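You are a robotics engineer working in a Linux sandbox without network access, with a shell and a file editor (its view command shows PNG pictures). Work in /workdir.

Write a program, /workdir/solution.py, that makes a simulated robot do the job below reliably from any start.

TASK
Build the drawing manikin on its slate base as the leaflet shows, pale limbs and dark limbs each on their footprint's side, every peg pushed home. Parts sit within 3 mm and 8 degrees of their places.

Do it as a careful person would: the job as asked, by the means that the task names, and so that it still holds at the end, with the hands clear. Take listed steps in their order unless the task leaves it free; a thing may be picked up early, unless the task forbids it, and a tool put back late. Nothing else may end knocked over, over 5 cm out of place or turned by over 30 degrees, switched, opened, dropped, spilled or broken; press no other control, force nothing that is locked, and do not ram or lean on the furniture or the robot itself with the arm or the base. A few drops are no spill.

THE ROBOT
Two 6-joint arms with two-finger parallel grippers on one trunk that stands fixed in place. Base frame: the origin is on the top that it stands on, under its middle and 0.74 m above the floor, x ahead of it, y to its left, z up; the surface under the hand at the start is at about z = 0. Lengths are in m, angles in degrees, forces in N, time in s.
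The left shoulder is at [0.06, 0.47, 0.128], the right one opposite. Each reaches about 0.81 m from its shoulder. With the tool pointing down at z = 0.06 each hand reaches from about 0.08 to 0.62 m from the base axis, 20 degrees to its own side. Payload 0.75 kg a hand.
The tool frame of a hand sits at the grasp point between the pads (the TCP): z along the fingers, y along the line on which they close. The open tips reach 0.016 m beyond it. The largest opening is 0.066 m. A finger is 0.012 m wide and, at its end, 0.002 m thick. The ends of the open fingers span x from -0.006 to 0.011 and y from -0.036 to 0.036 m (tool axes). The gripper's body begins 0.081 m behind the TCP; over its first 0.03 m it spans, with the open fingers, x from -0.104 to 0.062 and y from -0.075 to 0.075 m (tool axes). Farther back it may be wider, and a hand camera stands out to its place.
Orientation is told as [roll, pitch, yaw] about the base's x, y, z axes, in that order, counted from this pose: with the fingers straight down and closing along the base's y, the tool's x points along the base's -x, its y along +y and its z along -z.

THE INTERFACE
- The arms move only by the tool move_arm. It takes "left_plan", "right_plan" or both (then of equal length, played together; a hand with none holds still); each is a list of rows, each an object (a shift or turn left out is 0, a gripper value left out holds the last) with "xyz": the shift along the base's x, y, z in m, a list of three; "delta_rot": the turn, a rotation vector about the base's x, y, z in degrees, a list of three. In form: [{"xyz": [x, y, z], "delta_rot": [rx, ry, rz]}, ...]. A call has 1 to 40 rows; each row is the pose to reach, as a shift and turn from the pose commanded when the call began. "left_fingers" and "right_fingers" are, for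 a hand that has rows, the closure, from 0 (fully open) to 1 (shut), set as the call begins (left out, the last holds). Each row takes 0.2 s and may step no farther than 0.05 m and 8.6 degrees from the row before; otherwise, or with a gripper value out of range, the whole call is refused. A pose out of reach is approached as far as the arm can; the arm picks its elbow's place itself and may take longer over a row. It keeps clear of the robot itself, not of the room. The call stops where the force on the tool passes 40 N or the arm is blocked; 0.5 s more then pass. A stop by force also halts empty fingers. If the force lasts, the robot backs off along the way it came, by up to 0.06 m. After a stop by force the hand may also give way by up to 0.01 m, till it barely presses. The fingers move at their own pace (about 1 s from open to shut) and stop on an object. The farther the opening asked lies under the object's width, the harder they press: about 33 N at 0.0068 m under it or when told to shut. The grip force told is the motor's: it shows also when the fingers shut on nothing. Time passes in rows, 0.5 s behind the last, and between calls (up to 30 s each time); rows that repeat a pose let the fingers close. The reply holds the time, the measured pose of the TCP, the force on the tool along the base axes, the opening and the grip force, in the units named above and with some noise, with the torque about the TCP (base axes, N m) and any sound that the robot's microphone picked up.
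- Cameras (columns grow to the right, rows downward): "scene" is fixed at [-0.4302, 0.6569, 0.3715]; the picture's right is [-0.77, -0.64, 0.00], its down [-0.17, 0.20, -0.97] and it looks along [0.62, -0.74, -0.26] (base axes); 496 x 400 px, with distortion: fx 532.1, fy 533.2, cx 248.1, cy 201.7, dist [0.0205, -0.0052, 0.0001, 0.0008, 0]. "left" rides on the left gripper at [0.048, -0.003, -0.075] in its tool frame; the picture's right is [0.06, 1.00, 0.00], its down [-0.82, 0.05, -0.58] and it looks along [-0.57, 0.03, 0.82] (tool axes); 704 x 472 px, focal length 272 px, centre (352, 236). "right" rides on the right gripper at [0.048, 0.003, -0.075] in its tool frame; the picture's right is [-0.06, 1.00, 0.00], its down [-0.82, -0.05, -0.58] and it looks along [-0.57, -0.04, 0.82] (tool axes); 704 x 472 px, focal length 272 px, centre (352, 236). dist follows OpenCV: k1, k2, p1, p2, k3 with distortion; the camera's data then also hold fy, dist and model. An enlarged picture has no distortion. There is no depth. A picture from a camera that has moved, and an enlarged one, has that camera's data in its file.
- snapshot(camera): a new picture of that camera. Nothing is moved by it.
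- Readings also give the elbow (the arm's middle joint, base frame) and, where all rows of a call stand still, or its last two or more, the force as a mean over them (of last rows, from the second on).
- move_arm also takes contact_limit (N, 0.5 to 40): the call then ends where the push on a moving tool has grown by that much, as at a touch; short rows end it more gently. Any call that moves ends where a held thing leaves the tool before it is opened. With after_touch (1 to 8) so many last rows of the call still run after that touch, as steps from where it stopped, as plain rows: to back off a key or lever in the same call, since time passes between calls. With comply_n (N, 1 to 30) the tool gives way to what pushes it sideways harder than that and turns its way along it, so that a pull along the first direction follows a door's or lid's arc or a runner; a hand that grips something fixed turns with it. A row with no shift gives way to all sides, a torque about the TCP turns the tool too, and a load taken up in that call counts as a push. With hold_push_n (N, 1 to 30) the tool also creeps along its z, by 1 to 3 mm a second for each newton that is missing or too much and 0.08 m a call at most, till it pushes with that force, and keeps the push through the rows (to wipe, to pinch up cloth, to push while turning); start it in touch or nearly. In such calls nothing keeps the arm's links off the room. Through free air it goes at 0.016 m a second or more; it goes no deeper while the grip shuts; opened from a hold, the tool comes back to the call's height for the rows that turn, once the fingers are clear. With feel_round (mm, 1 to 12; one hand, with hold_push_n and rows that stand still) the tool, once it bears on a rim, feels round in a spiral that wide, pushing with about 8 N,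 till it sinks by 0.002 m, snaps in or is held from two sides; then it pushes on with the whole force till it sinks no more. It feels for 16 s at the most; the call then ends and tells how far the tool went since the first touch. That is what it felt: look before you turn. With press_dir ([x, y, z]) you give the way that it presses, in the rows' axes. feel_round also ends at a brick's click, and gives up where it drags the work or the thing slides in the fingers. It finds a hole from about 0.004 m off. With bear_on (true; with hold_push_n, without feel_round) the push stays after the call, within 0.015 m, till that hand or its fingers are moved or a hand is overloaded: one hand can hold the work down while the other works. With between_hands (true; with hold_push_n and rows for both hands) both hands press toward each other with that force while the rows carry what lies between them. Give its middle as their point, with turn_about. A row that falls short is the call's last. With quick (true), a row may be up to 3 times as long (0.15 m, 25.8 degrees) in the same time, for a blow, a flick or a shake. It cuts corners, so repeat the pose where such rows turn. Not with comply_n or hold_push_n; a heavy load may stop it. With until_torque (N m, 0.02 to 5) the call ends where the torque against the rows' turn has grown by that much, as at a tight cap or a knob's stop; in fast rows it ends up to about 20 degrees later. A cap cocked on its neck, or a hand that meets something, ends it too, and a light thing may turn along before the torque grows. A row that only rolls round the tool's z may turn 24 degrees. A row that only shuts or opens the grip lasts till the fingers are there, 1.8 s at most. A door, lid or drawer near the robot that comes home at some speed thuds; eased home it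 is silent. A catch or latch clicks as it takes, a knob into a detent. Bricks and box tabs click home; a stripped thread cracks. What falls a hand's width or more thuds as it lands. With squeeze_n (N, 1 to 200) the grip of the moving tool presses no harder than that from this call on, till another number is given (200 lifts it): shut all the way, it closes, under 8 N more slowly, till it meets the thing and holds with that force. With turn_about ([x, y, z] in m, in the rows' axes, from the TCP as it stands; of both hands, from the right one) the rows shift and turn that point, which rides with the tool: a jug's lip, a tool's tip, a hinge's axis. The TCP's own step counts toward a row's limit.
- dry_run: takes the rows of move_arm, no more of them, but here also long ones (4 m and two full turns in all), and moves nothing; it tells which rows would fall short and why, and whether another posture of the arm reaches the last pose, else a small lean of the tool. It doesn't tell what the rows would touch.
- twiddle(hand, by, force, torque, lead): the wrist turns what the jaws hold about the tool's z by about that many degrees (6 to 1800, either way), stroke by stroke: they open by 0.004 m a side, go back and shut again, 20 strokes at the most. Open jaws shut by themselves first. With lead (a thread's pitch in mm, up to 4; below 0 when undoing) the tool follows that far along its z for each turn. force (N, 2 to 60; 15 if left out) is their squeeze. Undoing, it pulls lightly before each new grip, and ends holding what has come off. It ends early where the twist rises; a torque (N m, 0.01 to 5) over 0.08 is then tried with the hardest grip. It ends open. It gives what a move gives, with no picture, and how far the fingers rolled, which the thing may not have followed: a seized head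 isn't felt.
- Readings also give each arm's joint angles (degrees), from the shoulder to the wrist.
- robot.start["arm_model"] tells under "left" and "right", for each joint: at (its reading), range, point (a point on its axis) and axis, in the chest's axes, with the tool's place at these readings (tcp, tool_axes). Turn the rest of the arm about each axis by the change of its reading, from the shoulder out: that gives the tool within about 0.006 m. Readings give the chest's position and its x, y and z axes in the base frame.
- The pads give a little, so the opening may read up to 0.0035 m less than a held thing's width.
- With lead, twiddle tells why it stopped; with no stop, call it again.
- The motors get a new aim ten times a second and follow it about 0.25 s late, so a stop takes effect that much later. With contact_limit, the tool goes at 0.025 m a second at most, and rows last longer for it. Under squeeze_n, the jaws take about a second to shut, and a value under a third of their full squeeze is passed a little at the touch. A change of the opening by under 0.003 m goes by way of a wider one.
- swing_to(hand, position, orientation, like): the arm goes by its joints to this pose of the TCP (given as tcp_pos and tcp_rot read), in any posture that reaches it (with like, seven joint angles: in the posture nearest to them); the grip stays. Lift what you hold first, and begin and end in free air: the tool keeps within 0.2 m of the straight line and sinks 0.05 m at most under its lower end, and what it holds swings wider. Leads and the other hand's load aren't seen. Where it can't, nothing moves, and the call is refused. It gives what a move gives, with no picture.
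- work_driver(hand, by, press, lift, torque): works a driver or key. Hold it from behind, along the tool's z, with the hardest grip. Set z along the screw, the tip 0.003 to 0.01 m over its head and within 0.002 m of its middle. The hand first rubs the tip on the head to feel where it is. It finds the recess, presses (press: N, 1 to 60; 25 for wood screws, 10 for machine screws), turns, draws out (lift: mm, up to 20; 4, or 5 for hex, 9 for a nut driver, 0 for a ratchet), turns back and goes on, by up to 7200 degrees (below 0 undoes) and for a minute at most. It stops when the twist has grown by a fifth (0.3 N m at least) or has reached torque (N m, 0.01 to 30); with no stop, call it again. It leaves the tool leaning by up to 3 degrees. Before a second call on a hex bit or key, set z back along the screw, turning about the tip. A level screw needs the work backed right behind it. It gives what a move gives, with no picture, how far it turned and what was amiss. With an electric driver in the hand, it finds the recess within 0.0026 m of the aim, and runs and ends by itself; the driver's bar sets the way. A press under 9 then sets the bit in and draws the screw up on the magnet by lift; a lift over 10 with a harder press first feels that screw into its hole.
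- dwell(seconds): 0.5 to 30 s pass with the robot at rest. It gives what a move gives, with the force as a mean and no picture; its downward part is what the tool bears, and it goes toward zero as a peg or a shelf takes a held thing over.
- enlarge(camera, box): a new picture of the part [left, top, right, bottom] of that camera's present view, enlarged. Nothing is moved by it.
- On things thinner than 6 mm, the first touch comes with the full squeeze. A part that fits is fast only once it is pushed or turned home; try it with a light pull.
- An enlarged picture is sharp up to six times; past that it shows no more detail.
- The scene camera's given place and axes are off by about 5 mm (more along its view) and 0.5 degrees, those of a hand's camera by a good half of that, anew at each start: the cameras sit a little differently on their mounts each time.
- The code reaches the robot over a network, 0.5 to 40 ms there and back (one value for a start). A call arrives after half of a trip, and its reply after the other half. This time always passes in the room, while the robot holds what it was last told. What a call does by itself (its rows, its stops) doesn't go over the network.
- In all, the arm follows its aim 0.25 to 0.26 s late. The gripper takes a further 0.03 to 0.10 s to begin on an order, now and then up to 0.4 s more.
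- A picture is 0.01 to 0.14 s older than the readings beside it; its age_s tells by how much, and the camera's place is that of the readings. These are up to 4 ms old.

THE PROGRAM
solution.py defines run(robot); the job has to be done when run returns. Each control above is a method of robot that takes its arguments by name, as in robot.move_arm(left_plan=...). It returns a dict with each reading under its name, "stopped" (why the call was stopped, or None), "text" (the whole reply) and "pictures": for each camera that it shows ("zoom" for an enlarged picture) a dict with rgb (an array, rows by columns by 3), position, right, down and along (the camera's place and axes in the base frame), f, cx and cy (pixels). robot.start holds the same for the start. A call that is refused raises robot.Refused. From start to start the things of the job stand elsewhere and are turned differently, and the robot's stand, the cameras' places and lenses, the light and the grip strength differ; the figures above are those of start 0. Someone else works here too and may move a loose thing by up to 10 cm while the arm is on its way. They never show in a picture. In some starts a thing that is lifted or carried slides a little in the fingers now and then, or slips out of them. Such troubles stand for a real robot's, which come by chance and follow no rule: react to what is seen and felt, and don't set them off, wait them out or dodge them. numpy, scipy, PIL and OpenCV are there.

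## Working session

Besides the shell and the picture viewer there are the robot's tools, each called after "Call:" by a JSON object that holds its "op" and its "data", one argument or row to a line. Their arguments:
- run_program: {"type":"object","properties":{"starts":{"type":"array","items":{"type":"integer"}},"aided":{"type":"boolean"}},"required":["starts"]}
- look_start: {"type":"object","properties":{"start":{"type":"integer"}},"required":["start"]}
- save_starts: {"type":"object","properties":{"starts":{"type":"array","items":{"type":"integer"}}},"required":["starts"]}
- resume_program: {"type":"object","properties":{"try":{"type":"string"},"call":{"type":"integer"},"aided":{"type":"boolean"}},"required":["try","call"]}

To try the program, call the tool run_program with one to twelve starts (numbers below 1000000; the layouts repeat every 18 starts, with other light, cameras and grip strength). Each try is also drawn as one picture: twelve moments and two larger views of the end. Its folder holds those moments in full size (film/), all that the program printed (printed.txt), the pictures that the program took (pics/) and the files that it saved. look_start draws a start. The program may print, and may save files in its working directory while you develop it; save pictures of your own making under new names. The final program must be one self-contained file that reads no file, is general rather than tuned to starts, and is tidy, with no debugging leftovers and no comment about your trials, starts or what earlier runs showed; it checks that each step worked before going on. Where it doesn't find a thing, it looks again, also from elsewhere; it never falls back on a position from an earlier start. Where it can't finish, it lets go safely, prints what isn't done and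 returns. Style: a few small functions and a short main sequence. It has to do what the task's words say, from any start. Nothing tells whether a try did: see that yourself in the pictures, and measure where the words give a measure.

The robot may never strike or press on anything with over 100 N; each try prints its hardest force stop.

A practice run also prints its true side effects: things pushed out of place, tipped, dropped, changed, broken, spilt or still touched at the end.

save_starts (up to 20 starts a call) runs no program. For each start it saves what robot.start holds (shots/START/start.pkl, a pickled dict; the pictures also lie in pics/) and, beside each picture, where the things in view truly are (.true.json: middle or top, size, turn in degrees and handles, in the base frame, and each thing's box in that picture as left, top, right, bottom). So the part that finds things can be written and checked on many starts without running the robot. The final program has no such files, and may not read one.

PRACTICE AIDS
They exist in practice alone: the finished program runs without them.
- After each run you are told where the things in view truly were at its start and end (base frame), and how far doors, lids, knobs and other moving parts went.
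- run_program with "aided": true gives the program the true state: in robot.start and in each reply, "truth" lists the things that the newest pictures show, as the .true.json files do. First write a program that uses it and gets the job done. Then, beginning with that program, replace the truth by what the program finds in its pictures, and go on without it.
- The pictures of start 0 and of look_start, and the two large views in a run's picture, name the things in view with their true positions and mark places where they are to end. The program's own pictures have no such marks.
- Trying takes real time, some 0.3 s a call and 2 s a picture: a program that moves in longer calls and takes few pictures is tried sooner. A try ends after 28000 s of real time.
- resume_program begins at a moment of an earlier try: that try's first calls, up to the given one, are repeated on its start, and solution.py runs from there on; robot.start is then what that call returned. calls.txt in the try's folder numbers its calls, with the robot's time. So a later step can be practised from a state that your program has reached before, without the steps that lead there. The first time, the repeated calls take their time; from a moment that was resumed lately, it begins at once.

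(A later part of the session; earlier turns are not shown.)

```bash
cd /workdir && cat > /tmp/s.py <<'E'
import json,collections,numpy as np,sys
np.set_printoptions(precision=2,suppress=True,linewidth=200)
d=collections.defaultdict(list)
for f in sys.argv[1:]:
    for l in open(f):
        r=json.loads(l);d[r[1]].append(r)
for p,v in d.items():
    T=np.array([r[2] for r in v]);E=np.array([r[3]+r[4] for r in v]);E=E[~np.isnan(E).any(1)];E=E[np.abs(E).max(1)<8]
    print('%-15s'%p,len(v),'min n %3d %3d'%(T[:,1].min(),T[:,3].min()),'low share2',np.sort((T[:,2]+3)/(T[:,3]+3))[:3],'rms',np.sqrt((E**2).mean(0)) if len(E) else '')
E
python3 /tmp/s.py /tmp/r1.txt /tmp/r2.txt; for r in 138 142; do grep -v "\] down\|route\|figure\|held\|check" runs/044_start$r/dbg.txt | awk '/===== head/{p=1} /===== pale upper/{p=0} p' | cut -c1-250; done
```

```text
[360] ===== head 360
[360] costs [ 7.89 14.97 15.07 15.5 ]
[393] costs [1.77 1.77 1.78 1.78]
[395] grip right 18.00 [ 81.07 -18.83 149.76  -0.12  67.06  -0.37] [ 66.03  38.16  11.23  11.59 146.7   30.08]
[398] locate [ 0.    0.62 -0.3   0.02 -0.01 -0.  ] 0.93 0.99 
[400] NOTE move_arm {'right hand out of reach, approached as far as the arm can': "row 8 (row 8: the arm would meet the robot's body; short by 0.005 m and 0.0 degrees)"}
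[400] TROUBLE the right hand falls short
[409] ===== head 409
[409] costs [ 7.83 14.78 14.86 15.21]
[435] grip right 35.00 [  66.16   -6.5   143.2     8.56   77.53 -169.79] [67.2  -4.5  74.35  4.45 75.19 -7.4 ]
[438] locate [ 0.3   1.92 -0.52  0.15  0.05  0.  ] 0.84 0.99 
[441] locate [-0.33 -1.01 -0.06  0.05  0.08  0.  ] 0.85 0.99 
[444] grasp err [-0.26  0.77 -0.09  0.03 -0.07  0.08]
[445] width 29.90 32.00
[467] NOTE move_arm {'heard': 'snap'}
[353] ===== head 353
[353] costs [5.32 5.68 5.78 6.18]
[461] grip right 45.00 [  64.01    2.58  138.41   12.3    82.81 -169.06] [ 78.86 -10.07  85.37  -6.42  59.86   8.45]
[464] locate [ 0.75  0.19 -1.05 -0.12 -0.22  0.  ] 0.83 0.99 
[467] locate [-0.05 -0.9  -0.38 -0.11 -0.18 -0.  ] 0.84 0.98 
[468] NOTE move_arm {'right hand out of reach, approached as far as the arm can': "row 2 (row 2: the arm would meet the robot's body; short by 0.006 m and 0.0 degrees)"}
[468] TROUBLE the right hand falls short
[477] ===== head 477
[477] costs [5.71 6.24 6.48 6.8 ]
[600] grip right 45.00 [  64.17    2.73  138.48   12.02   82.49 -168.59] [ 78.87 -10.04  85.29  -6.37  59.95   8.47]
[603] locate [-0.16  0.51 -0.01  0.04 -0.02 -0.  ] 0.84 0.99 
[606] locate [-0.05 -0.59 -0.17  0.   -0.03 -0.  ] 0.84 0.98 
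[607] NOTE move_arm {'right hand out of reach, approached as far as the arm can': "row 4 (row 4: the arm would meet the robot's body; short by 0.006 m and 0.0 degrees)"}
[607] TROUBLE the right hand falls short
[616] ===== head 616
[616] costs [5.79 6.26 6.52 6.78]
[687] costs [1.82 1.83 1.86 1.86]
[690] grip right 14.00 [ 85.48 -20.38 150.2   -0.94  64.29  -0.54] [ 75.25  37.87  11.23   3.3  144.37  11.32]
[693] locate [ 0.4  -0.79  0.12  0.07 -0.01 -0.  ] 0.91 0.99 
[695] NOTE move_arm {'right hand out of reach, approached as far as the arm can': "row 5 (row 5: the arm would meet the robot's body; short by 0.009 m and 0.0 degrees)"}
[695] TROUBLE the right hand falls short
[704] ===== head 704
[704] costs [6.05 6.59 6.84 7.14]
[787] costs [1.79 1.79 1.82 1.85]
[790] grip right 30.00 [ 80.99  -6.26 142.63   1.75  73.55   3.6 ] [ 72.43  42.    11.23  18.15 154.26  30.55]
[793] locate [-0.5  -0.12  0.26 -0.09  0.02 -0.  ] 0.90 0.99 
[796] locate [ 0.06 -0.27  0.75 -0.04  0.02  0.  ] 0.92 0.99 
[798] grasp err [ 0.56  0.87 -0.29  0.2  -0.06 -0.01]
[799] width 29.80 32.00
[800] put right 0.00 [ 48.69   3.16 131.     1.08  75.71   1.56] [ 178.33 -329.39    9.  ]
[827] examined head 0.89 0.12 
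[827] costs [1.76 1.78 1.82 1.84]
[830] grip right 25.00 [ 77.13 -20.26 152.57 -31.32  54.4  114.92] [77.41  5.28 60.11 -2.76 89.36  5.41]
[832] locate [-1.92 -1.62 -1.11  0.04 -0.03  0.  ] 0.86 0.99 
[835] locate [ 0.73 -0.24  0.3   0.08  0.06  0.  ] 0.80 0.99 
[836] grasp err [0.06 0.58 0.55 0.33 0.2  0.07]
[837] width 29.80 32.00
[858] NOTE move_arm {'heard': 'snap'}
```

```bash
cd /workdir && ls src && wc -l src/* && cat mk.sh final.sh && cat src/80*
```

```text
10_geometry.py
20_shapes.py
25_kit.py
30_vision.py
35_finding.py
40_arm.py
50_calibration.py
60_planning.py
70_bench.py
80_job.py
  134 src/10_geometry.py
   91 src/20_shapes.py
   88 src/25_kit.py
  232 src/30_vision.py
  197 src/35_finding.py
  167 src/40_arm.py
   99 src/50_calibration.py
  274 src/60_planning.py
  194 src/70_bench.py
  445 src/80_job.py
 1921 total
#!/bin/bash
# ./mk.sh [extra files]: development build with logging hook
cd /workdir; cat src/*.py "$@" dev/hook.py > solution.py; python3 -c "import solution"
#!/bin/bash
# clean build: src without the logging lines
cd /workdir; cat src/*.py | grep -v -E "dbg\(|#dbg" | python3 -c "
import sys;open('solution.py','w').write(sys.stdin.read().rstrip()+'\n')"; python3 -c "import solution"; wc solution.py
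# ---------------------------------------------------------------- taking and putting down

def look_at_part(bench, arm, part, doubt, earlier=()):
    """Takes a close look at a loose part and notes its pose; gives the view."""
    view, others = arm.look(apply(part.pose, part.cloud), 28), bench.things(but=part)
    tipping = 0.2 if lean_of(part.pose) < 8 * DEG else 2
    spread = (doubt, doubt, 2.5, tipping, tipping, 0.01 if part.round and tipping < 1 else doubt)
    frame, share = fit_thing([view], part.pieces, part.pose, spread, 60, others)
    dbg('locate',change(part.pose,frame)*U6,share,agreement([view],part,frame,others),chk(arm,part,frame))
    if share * agreement([view], part, frame, others) < 0.3:
        part.pose = None
        raise Trouble(f"the {part.name} is not where it was")
    if earlier and part.apart(frame, part.pose) < 3 * MM:
        frame = fit_thing([*earlier, view], part.pieces, frame, spread, 20, others)[0]
    part.pose = frame
    return view


def within_reach(grip, lies, spare=2):
    """Whether the robot's own body lets the hand get at a part, with some mm to spare."""
    if abs(grip.arm.width - grip.opening) > 2 * MM and not grip.arm.holds:
        grip.arm.grip(grip.opening)
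    at, off, over = grip.taking(lies)
    around = box((-spare, spare), (-spare, spare), (-spare,))
    way_down = straight(over, off, 12 * MM)
    return grip.arm.reaches([over, *way_down] + [shift(*aside) @ at for aside in around])


def take(bench, grip):
    """Picks a part up and lifts it clear of the others."""
    arm, part = grip.arm, grip.part
    dbg('grip',arm.side,180-lean_of(grip.held)/DEG,joints_for(arm.side,grip.taking()[0])/DEG,joints_for(arm.side,grip.placing(bench.figure.seat(part))[0])/DEG)
    bench.travel(arm, grip.taking()[2], opening=OPEN)
    view = look_at_part(bench, arm, part, 5)
    bench.grip, arm.adrift = grip, True
    part.taken_at.append(grip.taking()[0])
    arm.grip(grip.opening)
    arm.go(grip.taking()[1], step=12 * MM)
    look_at_part(bench, arm, part, 2, [view])
    arm.go(grip.taking()[0], step=5 * MM)
    arm.settle()
    lies, part.pose = part.pose, None
    dbg('grasp err',change(arm.goal,arm.pose)*U6)
    arm.grip(0, grip.squeeze)
    dbg('width',arm.width*1000,grip.width*1000)
    if not (arm.holds and -5 * MM < arm.width - grip.width < 2 * MM):
        arm.grip(grip.opening)
        raise Trouble(f"the fingers did not close on the {part.name} as they should")
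    grip.closed_on(lies)
    at, off, over = grip.taking(arm.pose @ grip.held)
    arm.play(straight(at, off, 4 * MM) + straight(off, over, 15 * MM))


def rests_for(bench, grip, frame):
    """Poses on the mats in which a part, now in this pose, can be put down with a grip."""
    arm, part = grip.arm, grip.part
    rest = resting(grip, frame)
    rest = shift(*-apply(rest, part.middle)[:2]) @ rest
    laden, obstacles = hand_solid(grip.opening, grip.load()), bench.obstacles(but=part)
    spots, options = bench.free_spots(arm, part), []
    for yaw in np.arange(0, 360, 15) * DEG:
        rests = [shift(*spot, MAT_TOP) @ turn(z=yaw) @ rest for spot in spots]
        costs = [pass_cost(arm.side, grip.taking(lies), laden, obstacles, 22 * MM)
                 for lies in rests]
        options += [(costs[i], rests[i]) for i in np.argsort(costs)[:2]]
    return (rest for rest in cheapest_first(options) if within_reach(grip, rest))


def put_down(bench, grip, rest):
    """Sets the held part down gently, and takes the hand away."""
    arm = grip.arm
    at, off, over = grip.taking(rest)
    dbg('put',arm.side,lean_of(rest)/DEG,joints_for(arm.side,at)/DEG,rest[:3,3]*1000)
    bench.travel(arm, over, grip.load())
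    arm.go(off, step=12 * MM)
    with suppress(Trouble):  # a light grip may lose the part at the touch
        descend(grip, rest, (-2 if grip.squeeze == FULL_SQUEEZE else 1.5) * MM, 1)
    arm.relax()
    arm.grip(grip.opening, grip.squeeze)
    arm.go(at @ shift(z=-20 * MM), over, step=10 * MM)
    bench.grip, grip.part.pose, arm.adrift = None, rest, True


def fitting_grip(bench, part, lies):
    """The best grip that takes a part from this pose to its peg, or None."""
    if lean_of(lies) > 8 * DEG:
        return None
    grips = grips_for(bench.arms_for(lies)[0], part, lies, bench.figure.seat(part),
                      bench.obstacles(but=part))
    spares = (4,) if len(part.taken_at) > 1 else (4, 1)
    reaching = (grip for spare in spares for grip in grips if within_reach(grip, lies, spare))
    return next(reaching, None)


def leads_on(bench, part, rest):
    """Whether a part that is put down like this can next be fitted, or at least be stood up."""
    if part.stands(rest):
        return fitting_grip(bench, part, levelled(rest, MAT_TOP)) is not None
    if lean_of(rest) < lean_of(part.pose) - 30 * DEG:
        return True
    grips = righting_grips(bench.arms_for(rest)[0], part, rest, bench.obstacles(but=part))
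    return any(part.stands(resting(grip, rest)) for grip in grips[:1])


def stand_up(bench, part):
    """Moves a part that has fallen, or stands awkwardly, to a better pose on a mat."""
    for arm in bench.arms_for(part.pose):
        grips = righting_grips(arm, part, part.pose, bench.obstacles(but=part))
        reaching = (grip for grip in grips[:60] if within_reach(grip, part.pose))
        for grip in islice(reaching, 0, 12, 4):
            for rest in rests_for(bench, grip, part.pose):
                if leads_on(bench, part, rest):
                    take(bench, grip)
                    put_down(bench, grip, rest)
                    bench.examine(part, rest)
                    return
    part.pose = None
    raise Trouble(f"no grip reaches the {part.name}")


def fetch(bench, part):
    """Finds a part and takes it up so that it can be fitted; gives the grip."""
    for _ in range(5):
        if part.pose is None:
            bench.search(part)
        grip = fitting_grip(bench, part, part.pose)
        if grip is not None:
            take(bench, grip)
            return grip
        stand_up(bench, part)
    raise Trouble(f"the {part.name} does not stay standing")


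# ---------------------------------------------------------------- setting a part on its peg

# How far a part may have moved between the fingers: three shifts in mm, three turns in degrees.
SLID, SWUNG = (0.7, 0.7, 8, 1.5, 1.5, 1.5), (5, 1, 5, 4, 15, 5)
ROUND_THE_PEG = loft([-35, 0], 18)  # what a close view shows below a part's seat


def view_of_seat(bench, grip):
    """A close view of the held part and its peg."""
    arm, part = grip.arm, grip.part
    lower = apply(arm.pose @ grip.held, part.cloud[part.cloud[:, 2] < 45 * MM])
    view = arm.look(np.vstack([lower, apply(bench.figure.seat(part), ROUND_THE_PEG)]))
    view.riders.append((part.pieces, inverse(arm.mount) @ grip.held))
    return view


def see_held(grip, view, known):
    """Notes how the part sits in the hand, also if it has slid or swung between the fingers."""
    arm, pieces = grip.arm, view.riders.pop()[0]
    frame, pinch = arm.pose @ grip.held, arm.pose @ grip.pinch
    best, share = fit_thing([view], pieces, frame, (0.6, 0.4, 0.6, 1.2, 1.5, 1.2), 24, known, pinch)
    for spread, pivot in ((SLID, shift(*pinch[:3, 3])), (SWUNG, pinch)):
        if share < 0.75:
            moved = fit_thing([view], pieces, frame, spread, 160, known, pivot)[0]
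            moved, new_share = fit_thing([view], pieces, moved, spread, 53, known, pivot)
            slid_down = spread is SLID and moved[2, 3] < frame[2, 3]
            if new_share > share + (0.05 if slid_down else 0.15):
                best, share = moved, new_share
    dbg('held',change(np.eye(4),inverse(pinch)@best@inverse(frame)@pinch)*U6,share)
    if share < (0.5 if grip.part.tone == "pale" else 0.4):
        raise Trouble(f"the {grip.part.name} does not show in the hand")
    grip.held = inverse(arm.pose) @ best
    view.riders.append((pieces, inverse(arm.mount) @ grip.held))
    if lean_of(best) > 12 * DEG:
        raise Trouble(f"the {grip.part.name} has swung round in the hand")


def look_at_seat(bench, grip, earlier=()):
    """Notes how the figure stands and how the part sits in the hand; gives the view."""
    part, view = grip.part, view_of_seat(bench, grip)
    figure = bench.figure.fitted([*earlier, view], part)
    see_held(grip, view, figure.things())
    # A foot on its footprint and the neck on the chest may show no outline of their own.
    landmark = part.carrier.carrier if part.kind in ("shin", "head") else part.carrier
    dbg('figure',change(bench.figure.seat(part),figure.seat(part))*U6,figure.shows([view], landmark),plays(figure))
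    if figure.shows([view], landmark, if_hidden=1 if earlier else 0) < 0.45:
        raise Trouble(f"the peg for the {part.name} is not where it was")
    bench.figure = figure
    return view


def descend(grip, seat, floor, most, steer=True):
    """Lowers the part to a height over its seat, pushing with so many N at most."""
    arm, push, waited = grip.arm, 0.0, 0
    arm.snapped = False
    height = grip.height_over(seat)
    while height > floor and waited < 3 and not arm.snapped:
        moves = jacobian(arm.side, arm.joints + arm.offset, grip.held)
        drop = np.clip(abs(height - grip.part.peg_length) / 2, 1.5 * MM, 3.5 * MM)
        arm.play([shift(z=max(height - drop, floor - MM)) @ seat @ inverse(grip.held)],
                 lead=arm.urge - push * moves[2] / STIFFNESS)
        miss = change(seat, arm.pose @ grip.held)
        dbg('down',miss*U6,push,arm.reply[arm.side+'_contact_force'],trunk())
        if height - miss[2] < 0.5 * MM:
            push, waited = min(push + 0.5 + most / 10, most), waited + (push >= most)
        elif height - miss[2] > drop + MM:
            push /= 2
        height = miss[2]
        if steer:
            arm.urge = arm.urge - 0.4 * np.linalg.solve(moves, miss * (1, 1, 0, 1, 1, 1))
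    if arm.snapped:
        grip.part.mounted = grip.part.snapped = True


def peg_is_in(bench, grip, highest):
    """Whether the part has snapped, or is down to this height without tipping the trunk."""
    part, seat = grip.part, bench.figure.seat(grip.part)
    height = grip.height_over(seat)
    if part.kind not in ARM_KINDS or height > highest:
        return part.snapped or height <= highest
    view = view_of_seat(bench, grip)
    now = bench.figure.fitted([view], part, doubt=0.5, tipping=1.5)
    dbg('sunk',(grip.height_over(now.seat(part))-height)*1000,height*1000,now.shows([view], part.carrier),trunk())
    return (now.shows([view], part.carrier) > 0.45
            and grip.height_over(now.seat(part)) < (part.peg_length + height) / 2)


def push_home(bench, grip):
    """Pushes a part that is on its peg all the way down; an arm of the figure is drawn straight."""
    arm, part, seat = grip.arm, grip.part, bench.figure.seat(grip.part)
    if part.kind in PLAY:
        place = bench.figure.base @ part.place
        x, y, z = apply(inverse(place), seat[:3, 3])
        seat = place @ shift(x, y - np.clip(y, -2 * MM, 2 * MM), z)
        floor = 0.6 * MM if part.kind in OUTBOARD_KINDS else -0.7 * MM
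        descend(grip, seat @ grip.seating, floor, 1.5, steer=part.kind != "pelvis")
    elif not part.snapped:
        descend(grip, seat @ grip.seating, -4 * MM, 16, steer=False)
    arm.relax()


def lift_off(grip):
    """Draws the held part straight up, by the length of its peg and some more."""
    arm = grip.arm
    arm.play(straight(arm.pose, shift(z=grip.part.peg_length + 8 * MM) @ arm.pose, 3 * MM))


def set_on_peg(bench, grip, seat):
    """Lowers the part toward a seat and pushes it home; tells whether it went on."""
    part = grip.part
    entry = part.peg_length - 3.7 * MM
    descend(grip, seat @ grip.seating, entry, 2 if part.kind in PLAY else 4)
    # The head's socket is so tight that it grips the peg from its very tip.
    if not peg_is_in(bench, grip, entry + 2.2 * MM * (part.kind == "head")):
        return False
    push_home(bench, grip)
    if not (part.snapped or part.kind in PLAY):
        see_held(grip, view_of_seat(bench, grip), bench.figure.things())
    return peg_is_in(bench, grip, (7.5 if part.kind == "head" else 4.5) * MM)


def mount(bench, grip):
    """Carries a part to the figure and sets it on its peg; after a miss it aims a little aside."""
    arm, part = grip.arm, grip.part
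    bench.figure = Figure(bench.parts, levelled(bench.figure.base, 0))
    bench.travel(arm, grip.placing(bench.figure.seat(part))[2], grip.load())
    outward = np.sign(part.place[0, 3] or -SIDES[arm.side]) * bench.figure.base[:3, 0]
    # An outboard peg swings outward under a touch, so a socket had better wait for it there.
    for aside in np.array([0, 0.9, -0.8, 0, 1.6, -1.4]) + 0.5 * (part.kind in OUTBOARD_KINDS):
        view = look_at_seat(bench, grip)
        arm.go(grip.placing(bench.figure.seat(part))[1], step=10 * MM)
        look_at_seat(bench, grip, [view])
        seat = shift(*outward * aside * MM) @ bench.figure.seat(part)
        part.mounted = set_on_peg(bench, grip, seat)
        if part.mounted:
            return
        dbg('MISSED',final(arm,part))
        # A part that meets the peg early hangs lower in the hand than was thought.
        grip.held = grip.held @ shift(z=min(part.peg_length - grip.height_over(seat), 0))
        lift_off(grip)
        arm.go(grip.placing(seat)[2], step=10 * MM)
    raise Trouble(f"the {part.name} does not find its peg")


def let_go(bench, grip):
    """Opens the fingers and backs away into free air."""
    arm = grip.arm
    arm.grip(grip.opening)
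    back = shift(z=10 * MM) @ arm.pose @ shift(z=-60 * MM)
    arm.go(back, step=12 * MM)
    bench.grip = None
    arm.go(shift(z=max(20 * MM, OVER_PARTS + 20 * MM - back[2, 3])) @ back)


# ---------------------------------------------------------------- checking and mending

def look_at_figure(bench, part):
    """Looks aslant at the base and at a part's place, and notes how the figure stands."""
    base = levelled(bench.figure.base, 0)
    place = base @ part.place
    for arm in bench.arms_for(base @ shift(20 * part.place[0, 3])):
        along = np.degrees(yaw_of(base) - bearing(arm.side, place[:3, 3]))
        swerves = (along + 90) % 180 - 90 + np.array([-40, 40])
        if bench.face(arm, (base + place)[:3, 3] / 2, 0.26 + 0.42 * place[2, 3], swerves, 30):
            bench.figure = bench.figure.refound(arm.look())
            top = apply(bench.figure.seat(part), np.vstack([part.cloud, ROUND_THE_PEG]))
            views = [arm.look(np.vstack([top, apply(bench.figure.base, BASE_PIECES[0][0])]), 8),
                     arm.look(top, 8)]
            bench.figure = bench.figure.fitted(views, part, 3, 1)
            return views
    raise Trouble("neither hand gets a view of the figure")


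def sits_well(bench, part, leeway):
    """Whether a part is seen in its place; what a new grip can mend is held to closer limits."""
    views = look_at_figure(bench, part)
    off = inverse(bench.figure.base @ part.place) @ bench.figure.pose(part)
    dbg('check',change(shift(*part.middle),off@shift(*part.middle))*U6,bench.figure.shows(views,None),bench.figure.shows(views,part),final(None,part),plays(bench.figure))
    if bench.figure.shows(views, part) < 0.35:
        for other in bench.parts:
            if other.rests_on(part):
                other.mounted = other.snapped = other.home = False
        raise Trouble(f"the {part.name} has come off")
    angle = lean_of(off) if part.round else np.linalg.norm(change(np.eye(4), off)[3:])
    aside, gap = apply(off, part.middle) - part.middle, bench.figure.play[part][2]
    mendable = max(abs(aside[1]) / (2.1 * MM), angle / (7 * DEG), gap / (1.6 * MM))
    return np.linalg.norm(aside) < 3 * MM and mendable < leeway


def grip_on_figure(bench, part):
    """The easiest grip, of either arm, for a part that is mounted."""
    hold, options = HOLDS[part.kind][0], []
    for arm in bench.arms:
        ways = fitting_grips(arm, part, bench.figure.pose(part), bench.obstacles(but=part))
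        options += [(cost, Grip(arm, part, hold, way, tilt, hold.bite, seating))
                    for cost, way, tilt, seating in ways]
    if not options:
        raise Trouble(f"no grip reaches the mounted {part.name}")
    return cheapest_first(options)[0]


def reseat(bench, part):
    """Takes hold of a mounted part again, turns it to its place and pushes it home."""
    grip, sits = grip_on_figure(bench, part), bench.figure.pose(part)
    arm, back = grip.arm, shift(z=-55 * MM)
    bench.travel(arm, grip.placing(sits)[0] @ back, opening=OPEN)
    view = arm.look(apply(sits, np.vstack([part.cloud, ROUND_THE_PEG])))
    seen = bench.figure.fitted([view], part, 3, 1).pose(part)
    bench.figure.base = shift(*change(sits, seen)[:3]) @ bench.figure.base
    at = grip.placing(bench.figure.pose(part))[0]
    bench.grip = grip
    arm.go(at @ back, at, step=8 * MM, opening=grip.opening)
    arm.settle(0.8 * MM)
    arm.grip(0)
    grip.closed_on(bench.figure.pose(part) @ grip.seating)
    goal = grip.placing(bench.figure.base @ part.place)[0]
    arm.go(shift(z=max(arm.pose[2, 3] - goal[2, 3], 0)) @ goal)
    arm.settle(0.8 * MM)
    push_home(bench, grip)
    let_go(bench, grip)


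def make_sure(bench, part):
    """Looks whether a mounted part is home, and seats it again till it is."""
    passed, part.home = part.home, False
    for tries, leeway in enumerate((0.95 if passed else 0.75, 0.8, 0.9, 1.0)):
        if tries:
            dbg('RESEAT')
            reseat(bench, part)
        pushed = passed or part.snapped or part.kind in PLAY or tries > 1
        if sits_well(bench, part, leeway) and pushed:
            part.home = True
            return
    raise Trouble(f"the {part.name} does not stay in its place")


def free_hand(bench):
    """Puts down whatever the hand was at work with, or lets go of it if it is on its peg."""
    grip = bench.grip
    if grip is None:
        return
    arm, part = grip.arm, grip.part
    if distance(arm.pose @ grip.held, bench.figure.seat(part)) < part.peg_length - 2 * MM:
        part.mounted = True
    if part.mounted or not arm.holds:
        let_go(bench, grip)
        return
    lift_off(grip)
    rest = next(rests_for(bench, grip, arm.pose @ grip.held), None)
    if rest is None:
        raise Trouble(f"there is no room to put the {part.name} down")
    put_down(bench, grip, rest)
    bench.examine(part, rest)


# ---------------------------------------------------------------- the job

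def get_ready(bench):
    """Measures the arms and looks over the mats; after a trouble, looks how the figure stands."""
    if bench.figure is None:
        bench.figure = Figure(bench.parts, calibrate(bench.arms))
        bench.survey(bench.arms[::-1], NEAR_VIEWS)
        return
    if resumed(): return #dbg
    free_hand(bench)
    for part in bench.undone()[:1]:
        if part.carrier is None:
            look_at_figure(bench, part)
        else:
            make_sure(bench, part.carrier)


def build(bench):
    for part in bench.undone():
        dbg('=====',part.name,keep(bench))
        if not part.mounted:
            grip = fetch(bench, part)
            mount(bench, grip)
            let_go(bench, grip)
        make_sure(bench, part)
    for part in bench.parts[:-1]:
        if part.kind in ("head", "hand"):
            make_sure(bench, part)


def withdraw(bench):
    free_hand(bench)
    for arm in bench.arms:
        bench.park(arm)


def persist(robot, bench, *steps):
    """Takes the steps in their order and begins anew after a trouble, a few times for each part."""
    troubles = []
    while troubles.count(len(bench.undone())) < 8:
        try:
            for step in steps:
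                step(bench)
            return
        except (Trouble, robot.Refused) as trouble:
            print(trouble)
            dbg('TROUBLE',trouble)
            troubles.append(len(bench.undone()))


def run(robot):
    bench = Bench(robot)
    persist(robot, bench, get_ready, build)
    persist(robot, bench, withdraw)
    if bench.undone():
        print("Not in place:", ", ".join(part.name for part in bench.undone()))
    dbg('END',ending(robot,bench))
```

```bash
cd /workdir && cat src/30* src/25*
```

```text
# ---------------------------------------------------------------- seeing
# A body is a pair: its pieces, each with its tone, and its pose in the camera's frame.

LAYER = {"slate": 0, "print": 1, "pale": 2, "dark": 2, "finger": 3}
TONES = list(LAYER)
SWELL = 0.5  # pixels by which all of a body's outline may be off, outward or inward


class View:
    """A picture from a hand: its lens, the camera's pose and the bodies that ride with it."""

    def __init__(self, picture, camera=None, riders=(), white=None):
        self.image = cv2.GaussianBlur(np.asarray(picture["rgb"], np.float32), (0, 0), 0.6)
        self.size = np.array(self.image.shape[1::-1])
        self.focal = picture["f"]
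        self.centre = np.array([picture["cx"], picture["cy"]]) - 0.5
        self.camera, self.riders, self.white = camera, list(riders), white

    @cached_property
    def wood(self):
        return wood_map(self)

    def pixels(self, points):
        return points[..., :2] / points[..., 2:] * self.focal + self.centre

    def direction(self, pixel):
        ray = self.camera[:3, :3] @ np.append((pixel - self.centre) / self.focal, 1.0)
        return ray / np.linalg.norm(ray)

    def on_level(self, pixel, height):
        """The point at this height that shows in the pixel."""
        ray = self.direction(pixel)
        return self.camera[:3, 3] + ray * (height - self.camera[2, 3]) / ray[2]

    def bodies(self, things):
        """Things of the room, each its pieces and pose, as bodies; the riders come last."""
        room = inverse(self.camera)
        return [(pieces, room @ frame) for pieces, frame in things] + self.riders

    def covered(self, things):
        """Where the fingers or the wood of these things show, with some margin."""
        tones = paint(self, silhouettes(self, self.bodies(things)))[..., 1]
        return cv2.dilate(tones, np.ones((5, 5))) > TONES.index("slate") + 1


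def silhouettes(view, bodies):
    """The convex outlines of all pieces in view, from the back to the front."""
    found = []
    for number, (pieces, frame) in enumerate(bodies):
        for cloud, tone in pieces:
            points = apply(frame, cloud)
            points = points[points[:, 2] > 8 * MM]
            pixels = view.pixels(points)
            if len(points) > 2 and (pixels.max(0) > 0).all() and (pixels.min(0) < view.size).all():
                hull = cv2.convexHull(pixels.astype(np.float32), returnPoints=False)[:, 0]
                order = (LAYER[tone], -np.linalg.norm(points.mean(0)))
                found.append((order, number, TONES.index(tone), points[hull]))
    return [item[1:] for item in sorted(found, key=lambda item: item[0])]


def paint(view, hulls):
    """For each pixel the body and the tone that lie in front, counted from one."""
    labels = np.zeros((*view.size[::-1], 2), np.uint8)
    for number, tone, corners in hulls:
        polygon = np.round(view.pixels(corners) * 16).astype(np.int32)
        cv2.fillConvexPoly(labels, polygon, (number + 1, tone + 1), shift=4)
    return labels


def walk_round(view, corners, gap):
    """Evenly spaced points on a convex outline, with their outward normals in the picture."""
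    after = np.roll(corners, -1, 0)
    sides = view.pixels(after) - view.pixels(corners)
    lengths = np.hypot(*sides.T) + 1e-9
    way = np.r_[0, np.cumsum(lengths)]
    gap = min(gap, way[-1] / 16)
    stops = np.arange(gap / 2, way[-1], gap)
    i = np.searchsorted(way, stops) - 1
    share = ((stops - way[i]) / lengths[i])[:, None]
    share = share * corners[i, 2:] / (share * corners[i, 2:] + (1 - share) * after[i, 2:])
    normals = sides[i, ::-1] * [1, -1] / lengths[i, None]
    return corners[i] + share * (after[i] - corners[i]), normals


class Outline:
    """The points at which the bodies ought to show an edge in a view."""

    def __init__(self, view, bodies):
        hulls = silhouettes(view, bodies)
        labels = paint(view, hulls)
        rows = [np.zeros((0, 8))]
        for number, tone, corners in hulls:
            points, normals = walk_round(view, corners, 12 if TONES[tone] == "slate" else 5)
            pixels = view.pixels(points)
            framed = ((pixels > 5) & (pixels < view.size - 6)).all(1)
            points, normals, pixels = points[framed], normals[framed], pixels[framed]
            inner, near, far = (labels[tuple(np.round(pixels + d * normals).astype(int).T[::-1])]
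                                for d in (-1, 2, 4))
            clear = (inner == (number + 1, tone + 1)).all(1)
            for blocker in (tone + 1, TONES.index("finger") + 1):
                clear &= (near[:, 1] != blocker) & (far[:, 1] != blocker)
            weight = edge_trust(apply(inverse(bodies[number][1]), points), TONES[tone]) * clear
            tags = np.tile([number, tone], (len(points), 1))
            rows.append(np.c_[points, normals, weight, tags][weight > 0])
        rows = np.vstack(rows)
        self.view, self.points, self.normals = view, rows[:, :3], rows[:, 3:5]
        self.weight, self.body, self.tone = rows[:, 5], *rows[:, 6:].T.astype(int)

    def edges(self, reach):
        """Offsets along each normal, in half pixels, and how clear an edge lies at each."""
        offsets = np.arange(-reach - 4, reach + 4.1, 0.5)
        normals = self.normals[:, None, None]
        grid = (self.view.pixels(self.points)[:, None, None] + offsets[:, None, None] * normals
                + np.arange(-2, 3)[:, None] * normals[..., ::-1] * [-1, 1])
        colours = cv2.remap(self.view.image, grid.reshape(len(grid), -1, 2).astype(np.float32),
                            None, cv2.INTER_LINEAR, borderMode=cv2.BORDER_REPLICATE)
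        colours = colours.reshape(*grid.shape[:3], 3).mean(2)
        slope = np.linalg.norm(gaussian_filter1d(colours, 1.6, axis=1, order=1), axis=2)
        before, here, after = slope[:, 7:-9], slope[:, 8:-8], slope[:, 9:-7]
        peak = (here > before) & (here >= maximum_filter1d(slope, 7, axis=1)[:, 8:-8])
        fine = 0.25 * (before - after) / np.minimum(before - 2 * here + after, -1e-6)
        logs = np.log(gaussian_filter1d(colours, 1.2, axis=1) + 10)
        inside, step = logs[:, 4:-12], logs[:, 4:-12] - logs[:, 12:-4]
        contrast = step.mean(2) ** 2 + 27 * step.var(2)
        woody = np.clip((inside[..., 0] - inside[..., 2] - 0.05) / 0.2, 0.1, 1)
        # Dark wood is glossy: its rim looks grey, but still darker than a light ground.
        shaded = (self.tone[:, None] == TONES.index("dark")) & (step.mean(2) < 0)
        woody[shaded] = np.maximum(woody[shaded], 0.75)
        woody[np.isin(self.tone, [TONES.index("slate"), TONES.index("finger")])] = 1
        return offsets[8:-8] + fine * peak, peak * woody * contrast / (contrast + 0.04)

    def match(self, blur):
        """For each point the offset of the likeliest edge and the belief in it."""
        if not len(self.points):
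            return np.zeros(0), np.zeros(0)
        offsets, clarity = self.edges(int(3 * blur + 1))
        belief = clarity * np.exp(-0.5 * (offsets / blur) ** 2)
        best = np.arange(len(belief)), belief.argmax(1)
        return offsets[best], belief[best]

    def levers(self):
        """How far each point moves along its normal as its body shifts and turns."""
        depth = self.points[:, 2:]
        along = -(self.normals * self.points[:, :2]).sum(1, keepdims=True) / depth
        push = np.hstack([self.normals, along]) * self.view.focal / depth
        return np.hstack([push, np.cross(self.points, push)])


def edge_trust(local, tone):
    """Rims that may lie in their own shadow count little; of a finger only the blade counts."""
    x, _, z = local.T
    if tone == "finger":
        return 1.0 * ((z > -18 * MM) | ((x < 0.33 * z - 6 * MM) & (z > -38 * MM)))
    return np.where(z < 1.5 * MM, 0.2, 1.0) * (0.5 if tone == "slate" else 1.0)


def motions(scene, guess, spread):
    """For each view, how its bodies shift and turn with one spread of each unknown."""
    def frames(values):
        return [np.array([frame for _, frame in bodies]) for _, bodies in scene(values)]

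    undo = [np.linalg.inv(stack) for stack in frames(guess)]
    tried = [frames(guess + 1e-3 * step) for step in np.diag(spread)]
    result = []
    for i, back in enumerate(undo):
        d = np.array([trial[i] for trial in tried]) @ back
        six = np.concatenate([d[..., :3, 3], d[..., [2, 0, 1], [1, 2, 0]]], axis=2) / 1e-3
        result.append(six.transpose(1, 2, 0))
    return result


def best_draw(outlines, slopes, start, reach):
    """The step, in spreads, that lays the most outline points on edges within reach."""
    clarity = np.vstack([o.edges(reach)[1] * o.weight[:, None] for o in outlines if len(o.points)])
    few = slice(None, None, len(clarity) // 300 + 1)
    clarity, slopes = np.pad(clarity[few], ((0, 0), (1, 1))), np.vstack(slopes)[few]
    rows, random = np.arange(len(slopes)), np.random.default_rng(0)
    steps = np.zeros((1, len(start)))
    scatter = np.eye(len(start))
    for blur in reach / 8 * 0.6 ** np.arange(4):
        drawn = random.normal(size=(3000, len(start))) @ scatter.T
        steps = np.vstack([steps, steps[random.integers(len(steps), size=3000)] + drawn])
        field = gaussian_filter1d(maximum_filter1d(clarity, int(3 * blur) | 1, axis=1), 1.5 * blur)
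        field[:, [0, -1]] = 0
        columns = np.clip(np.round(2 * (steps @ slopes.T + reach)) + 1, 0, 4 * reach + 2)
        score = field[rows, columns.astype(int)].mean(1) - 0.003 * ((start + steps) ** 2).sum(1)
        steps = steps[np.argsort(-score)[:25]]
        stiffness = slopes.T @ slopes / len(slopes) / (0.6 * blur) ** 2 + 2 * np.eye(len(start))
        scatter = np.linalg.cholesky(np.linalg.inv(stiffness))
    return steps[0]


def fit(scene, spread, guess=None, reach=0, blurs=(4, 2.5, 1.5, 1, 1)):
    """The unknowns that lay the outlines of a scene on the edges in its pictures.

    scene(unknowns) lists (view, bodies); the unknowns are expected within their spread of zero.
    With a reach (pixels) the outlines are first sought that far from where they are guessed.
    """
    spread = np.asarray(spread, float)
    guess = np.zeros(len(spread)) if guess is None else np.array(guess, float)
    for blur in (None,) * bool(reach) + tuple(blurs):
        outlines = [Outline(view, bodies) for view, bodies in scene(guess)]
        if not any(len(o.points) for o in outlines):
            break
        slopes = [np.einsum("ij,ijk->ik", o.levers(), motion[o.body])
                  for o, motion in zip(outlines, motions(scene, guess, spread))]
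        if blur is None:
            guess += spread * best_draw(outlines, slopes, guess / spread, reach)
            continue
        stiffness, pull = np.eye(len(spread)), -guess / spread
        for outline, slope in zip(outlines, slopes):
            offset, belief = outline.match(blur)
            weight = belief * outline.weight / blur**2
            # Blur and gloss make a body look a little fatter or thinner; that is not its distance.
            member = outline.body[:, None] == np.unique(outline.body)
            swell = (weight * slope.T) @ member / (weight @ member + 1 / SWELL**2)
            weighted = weight * (slope.T - swell @ member.T)
            stiffness, pull = stiffness + weighted @ slope, pull + weighted @ offset
        guess += spread * np.linalg.solve(stiffness, pull)
    return guess


def support(sights, numbers, if_hidden=0):
    """The share of these bodies' outlines that lies on edges, over a list of (view, bodies)."""
    found = total = 0.0
    for view, bodies in sights:
        outline = Outline(view, bodies)
        weight = outline.weight * np.isin(outline.body, numbers)
        found, total = found + weight @ outline.match(1.2)[1], total + weight.sum()
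    return (found + 3 * if_hidden) / (total + 3)


# ---------------------------------------------------------------- the parts and their places

# The leaflet's order: each kind with the place of its socket on the dark side (x, z in mm).
LEAFLET = [("foot", 17, 22), ("shin", 17, 48), ("thigh", 17, 122), ("pelvis", 0, 200),
           ("chest", 0, 250), ("neck", 0, 312), ("head", 0, 330), ("upper arm", 43, 290),
           ("forearm", 97, 305.5), ("hand", 97, 361.5)]
# These kinds slide home and keep some play (three shifts in mm, three turns); the others snap.
PLAY = {"pelvis": (0.3, 0.3, 0.2, 0.3, 0.4, 0.8), "upper arm": (0.15, 0.15, 0.2, 0.5, 0.7, 1.5),
        "forearm": (0.15, 0.15, 0.2, 0.5, 0.5, 0.01), "hand": (0.15, 0.15, 0.2, 0.7, 0.7, 8)}
OUTBOARD_KINDS = ("forearm", "hand")
ARM_KINDS = ("upper arm", *OUTBOARD_KINDS)
ROUND_KINDS = ("shin", "thigh", "neck", "head", "forearm")


def beads_in(cloud):
    """Balls (x, y, z and radius) that roughly fill a convex piece."""
    faces = ConvexHull(cloud).equations
    grid = np.array(list(product(*np.linspace(cloud.min(0), cloud.max(0), 15).T)))
    balls = np.c_[grid, -(grid @ faces[:, :3].T + faces[:, 3]).max(1)]
    balls, beads = balls[balls[:, 3] > 0.45 * balls[:, 3].max()], []
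    while len(balls):
        beads.append(balls[balls[:, 3].argmax()])
        extent = np.linalg.norm(balls[:, :3] - beads[-1][:3], axis=1) + balls[:, 3]
        balls = balls[extent > 1.4 * beads[-1][3] + MM]
    return np.array(beads)


class Part:
    """One part: its shape, its place on the base, and where it was last seen lying loose."""

    def __init__(self, kind, tone, place):
        self.kind, self.tone, self.place = kind, tone, place
        self.name = f"{tone} {kind}" if place[0, 3] else kind
        self.pieces = [(cloud, tone) for cloud in SHAPES[kind]]
        self.coarse = [cloud if len(cloud) < 50 else cloud[::3] for cloud in SHAPES[kind]]
        self.cloud = np.vstack(self.coarse)
        volumes = [ConvexHull(cloud).volume for cloud in self.coarse]
        self.volume = sum(volumes)
        self.middle = np.average([cloud.mean(0) for cloud in self.coarse], 0, volumes)
        self.beads = np.vstack([beads_in(cloud) for cloud in self.coarse])
        sole = self.cloud[self.cloud[:, 2] < 0.1 * MM]
        self.steady = 0.6 * np.arctan2(np.ptp(sole, axis=0)[:2].min() / 2, self.middle[2])
        self.round = kind in ROUND_KINDS
        self.peg_length = {"foot": 8, "upper arm": 15.3}.get(kind, 10.5) * MM
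        self.carrier = None  # the part on whose peg it goes
        self.pose = self.first_pose = None  # while it is loose
        self.taken_at = []  # the tool's poses in all tries to pick it up
        self.mounted = self.snapped = self.home = False

    def note(self, frame):
        """Notes where it is; of the poses that look alike, always the same one."""
        self.pose = max((frame @ twist for twist in self.alike()), key=lambda f: f[0, 0] - f[1, 0])
        if self.first_pose is None and lean_of(frame) < 8 * DEG:
            self.first_pose = self.pose

    def stands(self, frame):
        """Whether it comes to stand upright if it is let go in this pose."""
        return lean_of(frame) < self.steady

    def rests_on(self, other):
        return self is other or (self.carrier is not None and self.carrier.rests_on(other))

    def alike(self, step=15 * DEG):
        """The turns about its axis after which it looks the same."""
        if not self.round:
            step = np.pi if self.kind in ("pelvis", "chest") else 2 * np.pi
        return [turn(z=angle) for angle in np.arange(0, 2 * np.pi - 1e-6, step)]

    def apart(self, one, other):
        """How far its points lie from each other in two poses, at most."""
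        points = self.cloud[::7] * ([0, 0, 1] if self.round else 1)
        return min(np.linalg.norm(apply(one @ twist, points) - apply(other, points), axis=1).max()
                   for twist in self.alike(2 * np.pi))


def kit():
    parts = []
    for kind, x, z in LEAFLET:
        for tone, side in (("pale", -1), ("dark", 1)) if x else (("pale", 0),):
            # Elbows point outward and thumbs inward.
            about = np.pi * ((kind, tone) in (("upper arm", "pale"), ("hand", "dark")))
            parts.append(Part(kind, tone, shift(side * x * MM, 0, z * MM) @ turn(z=about)))
    for number, part in enumerate(parts[2:], 2):
        part.carrier = min(parts[:number], key=lambda other: np.linalg.norm(
            apply(other.place, other.cloud) - part.place[:3, 3], axis=1).min())
    return parts
```

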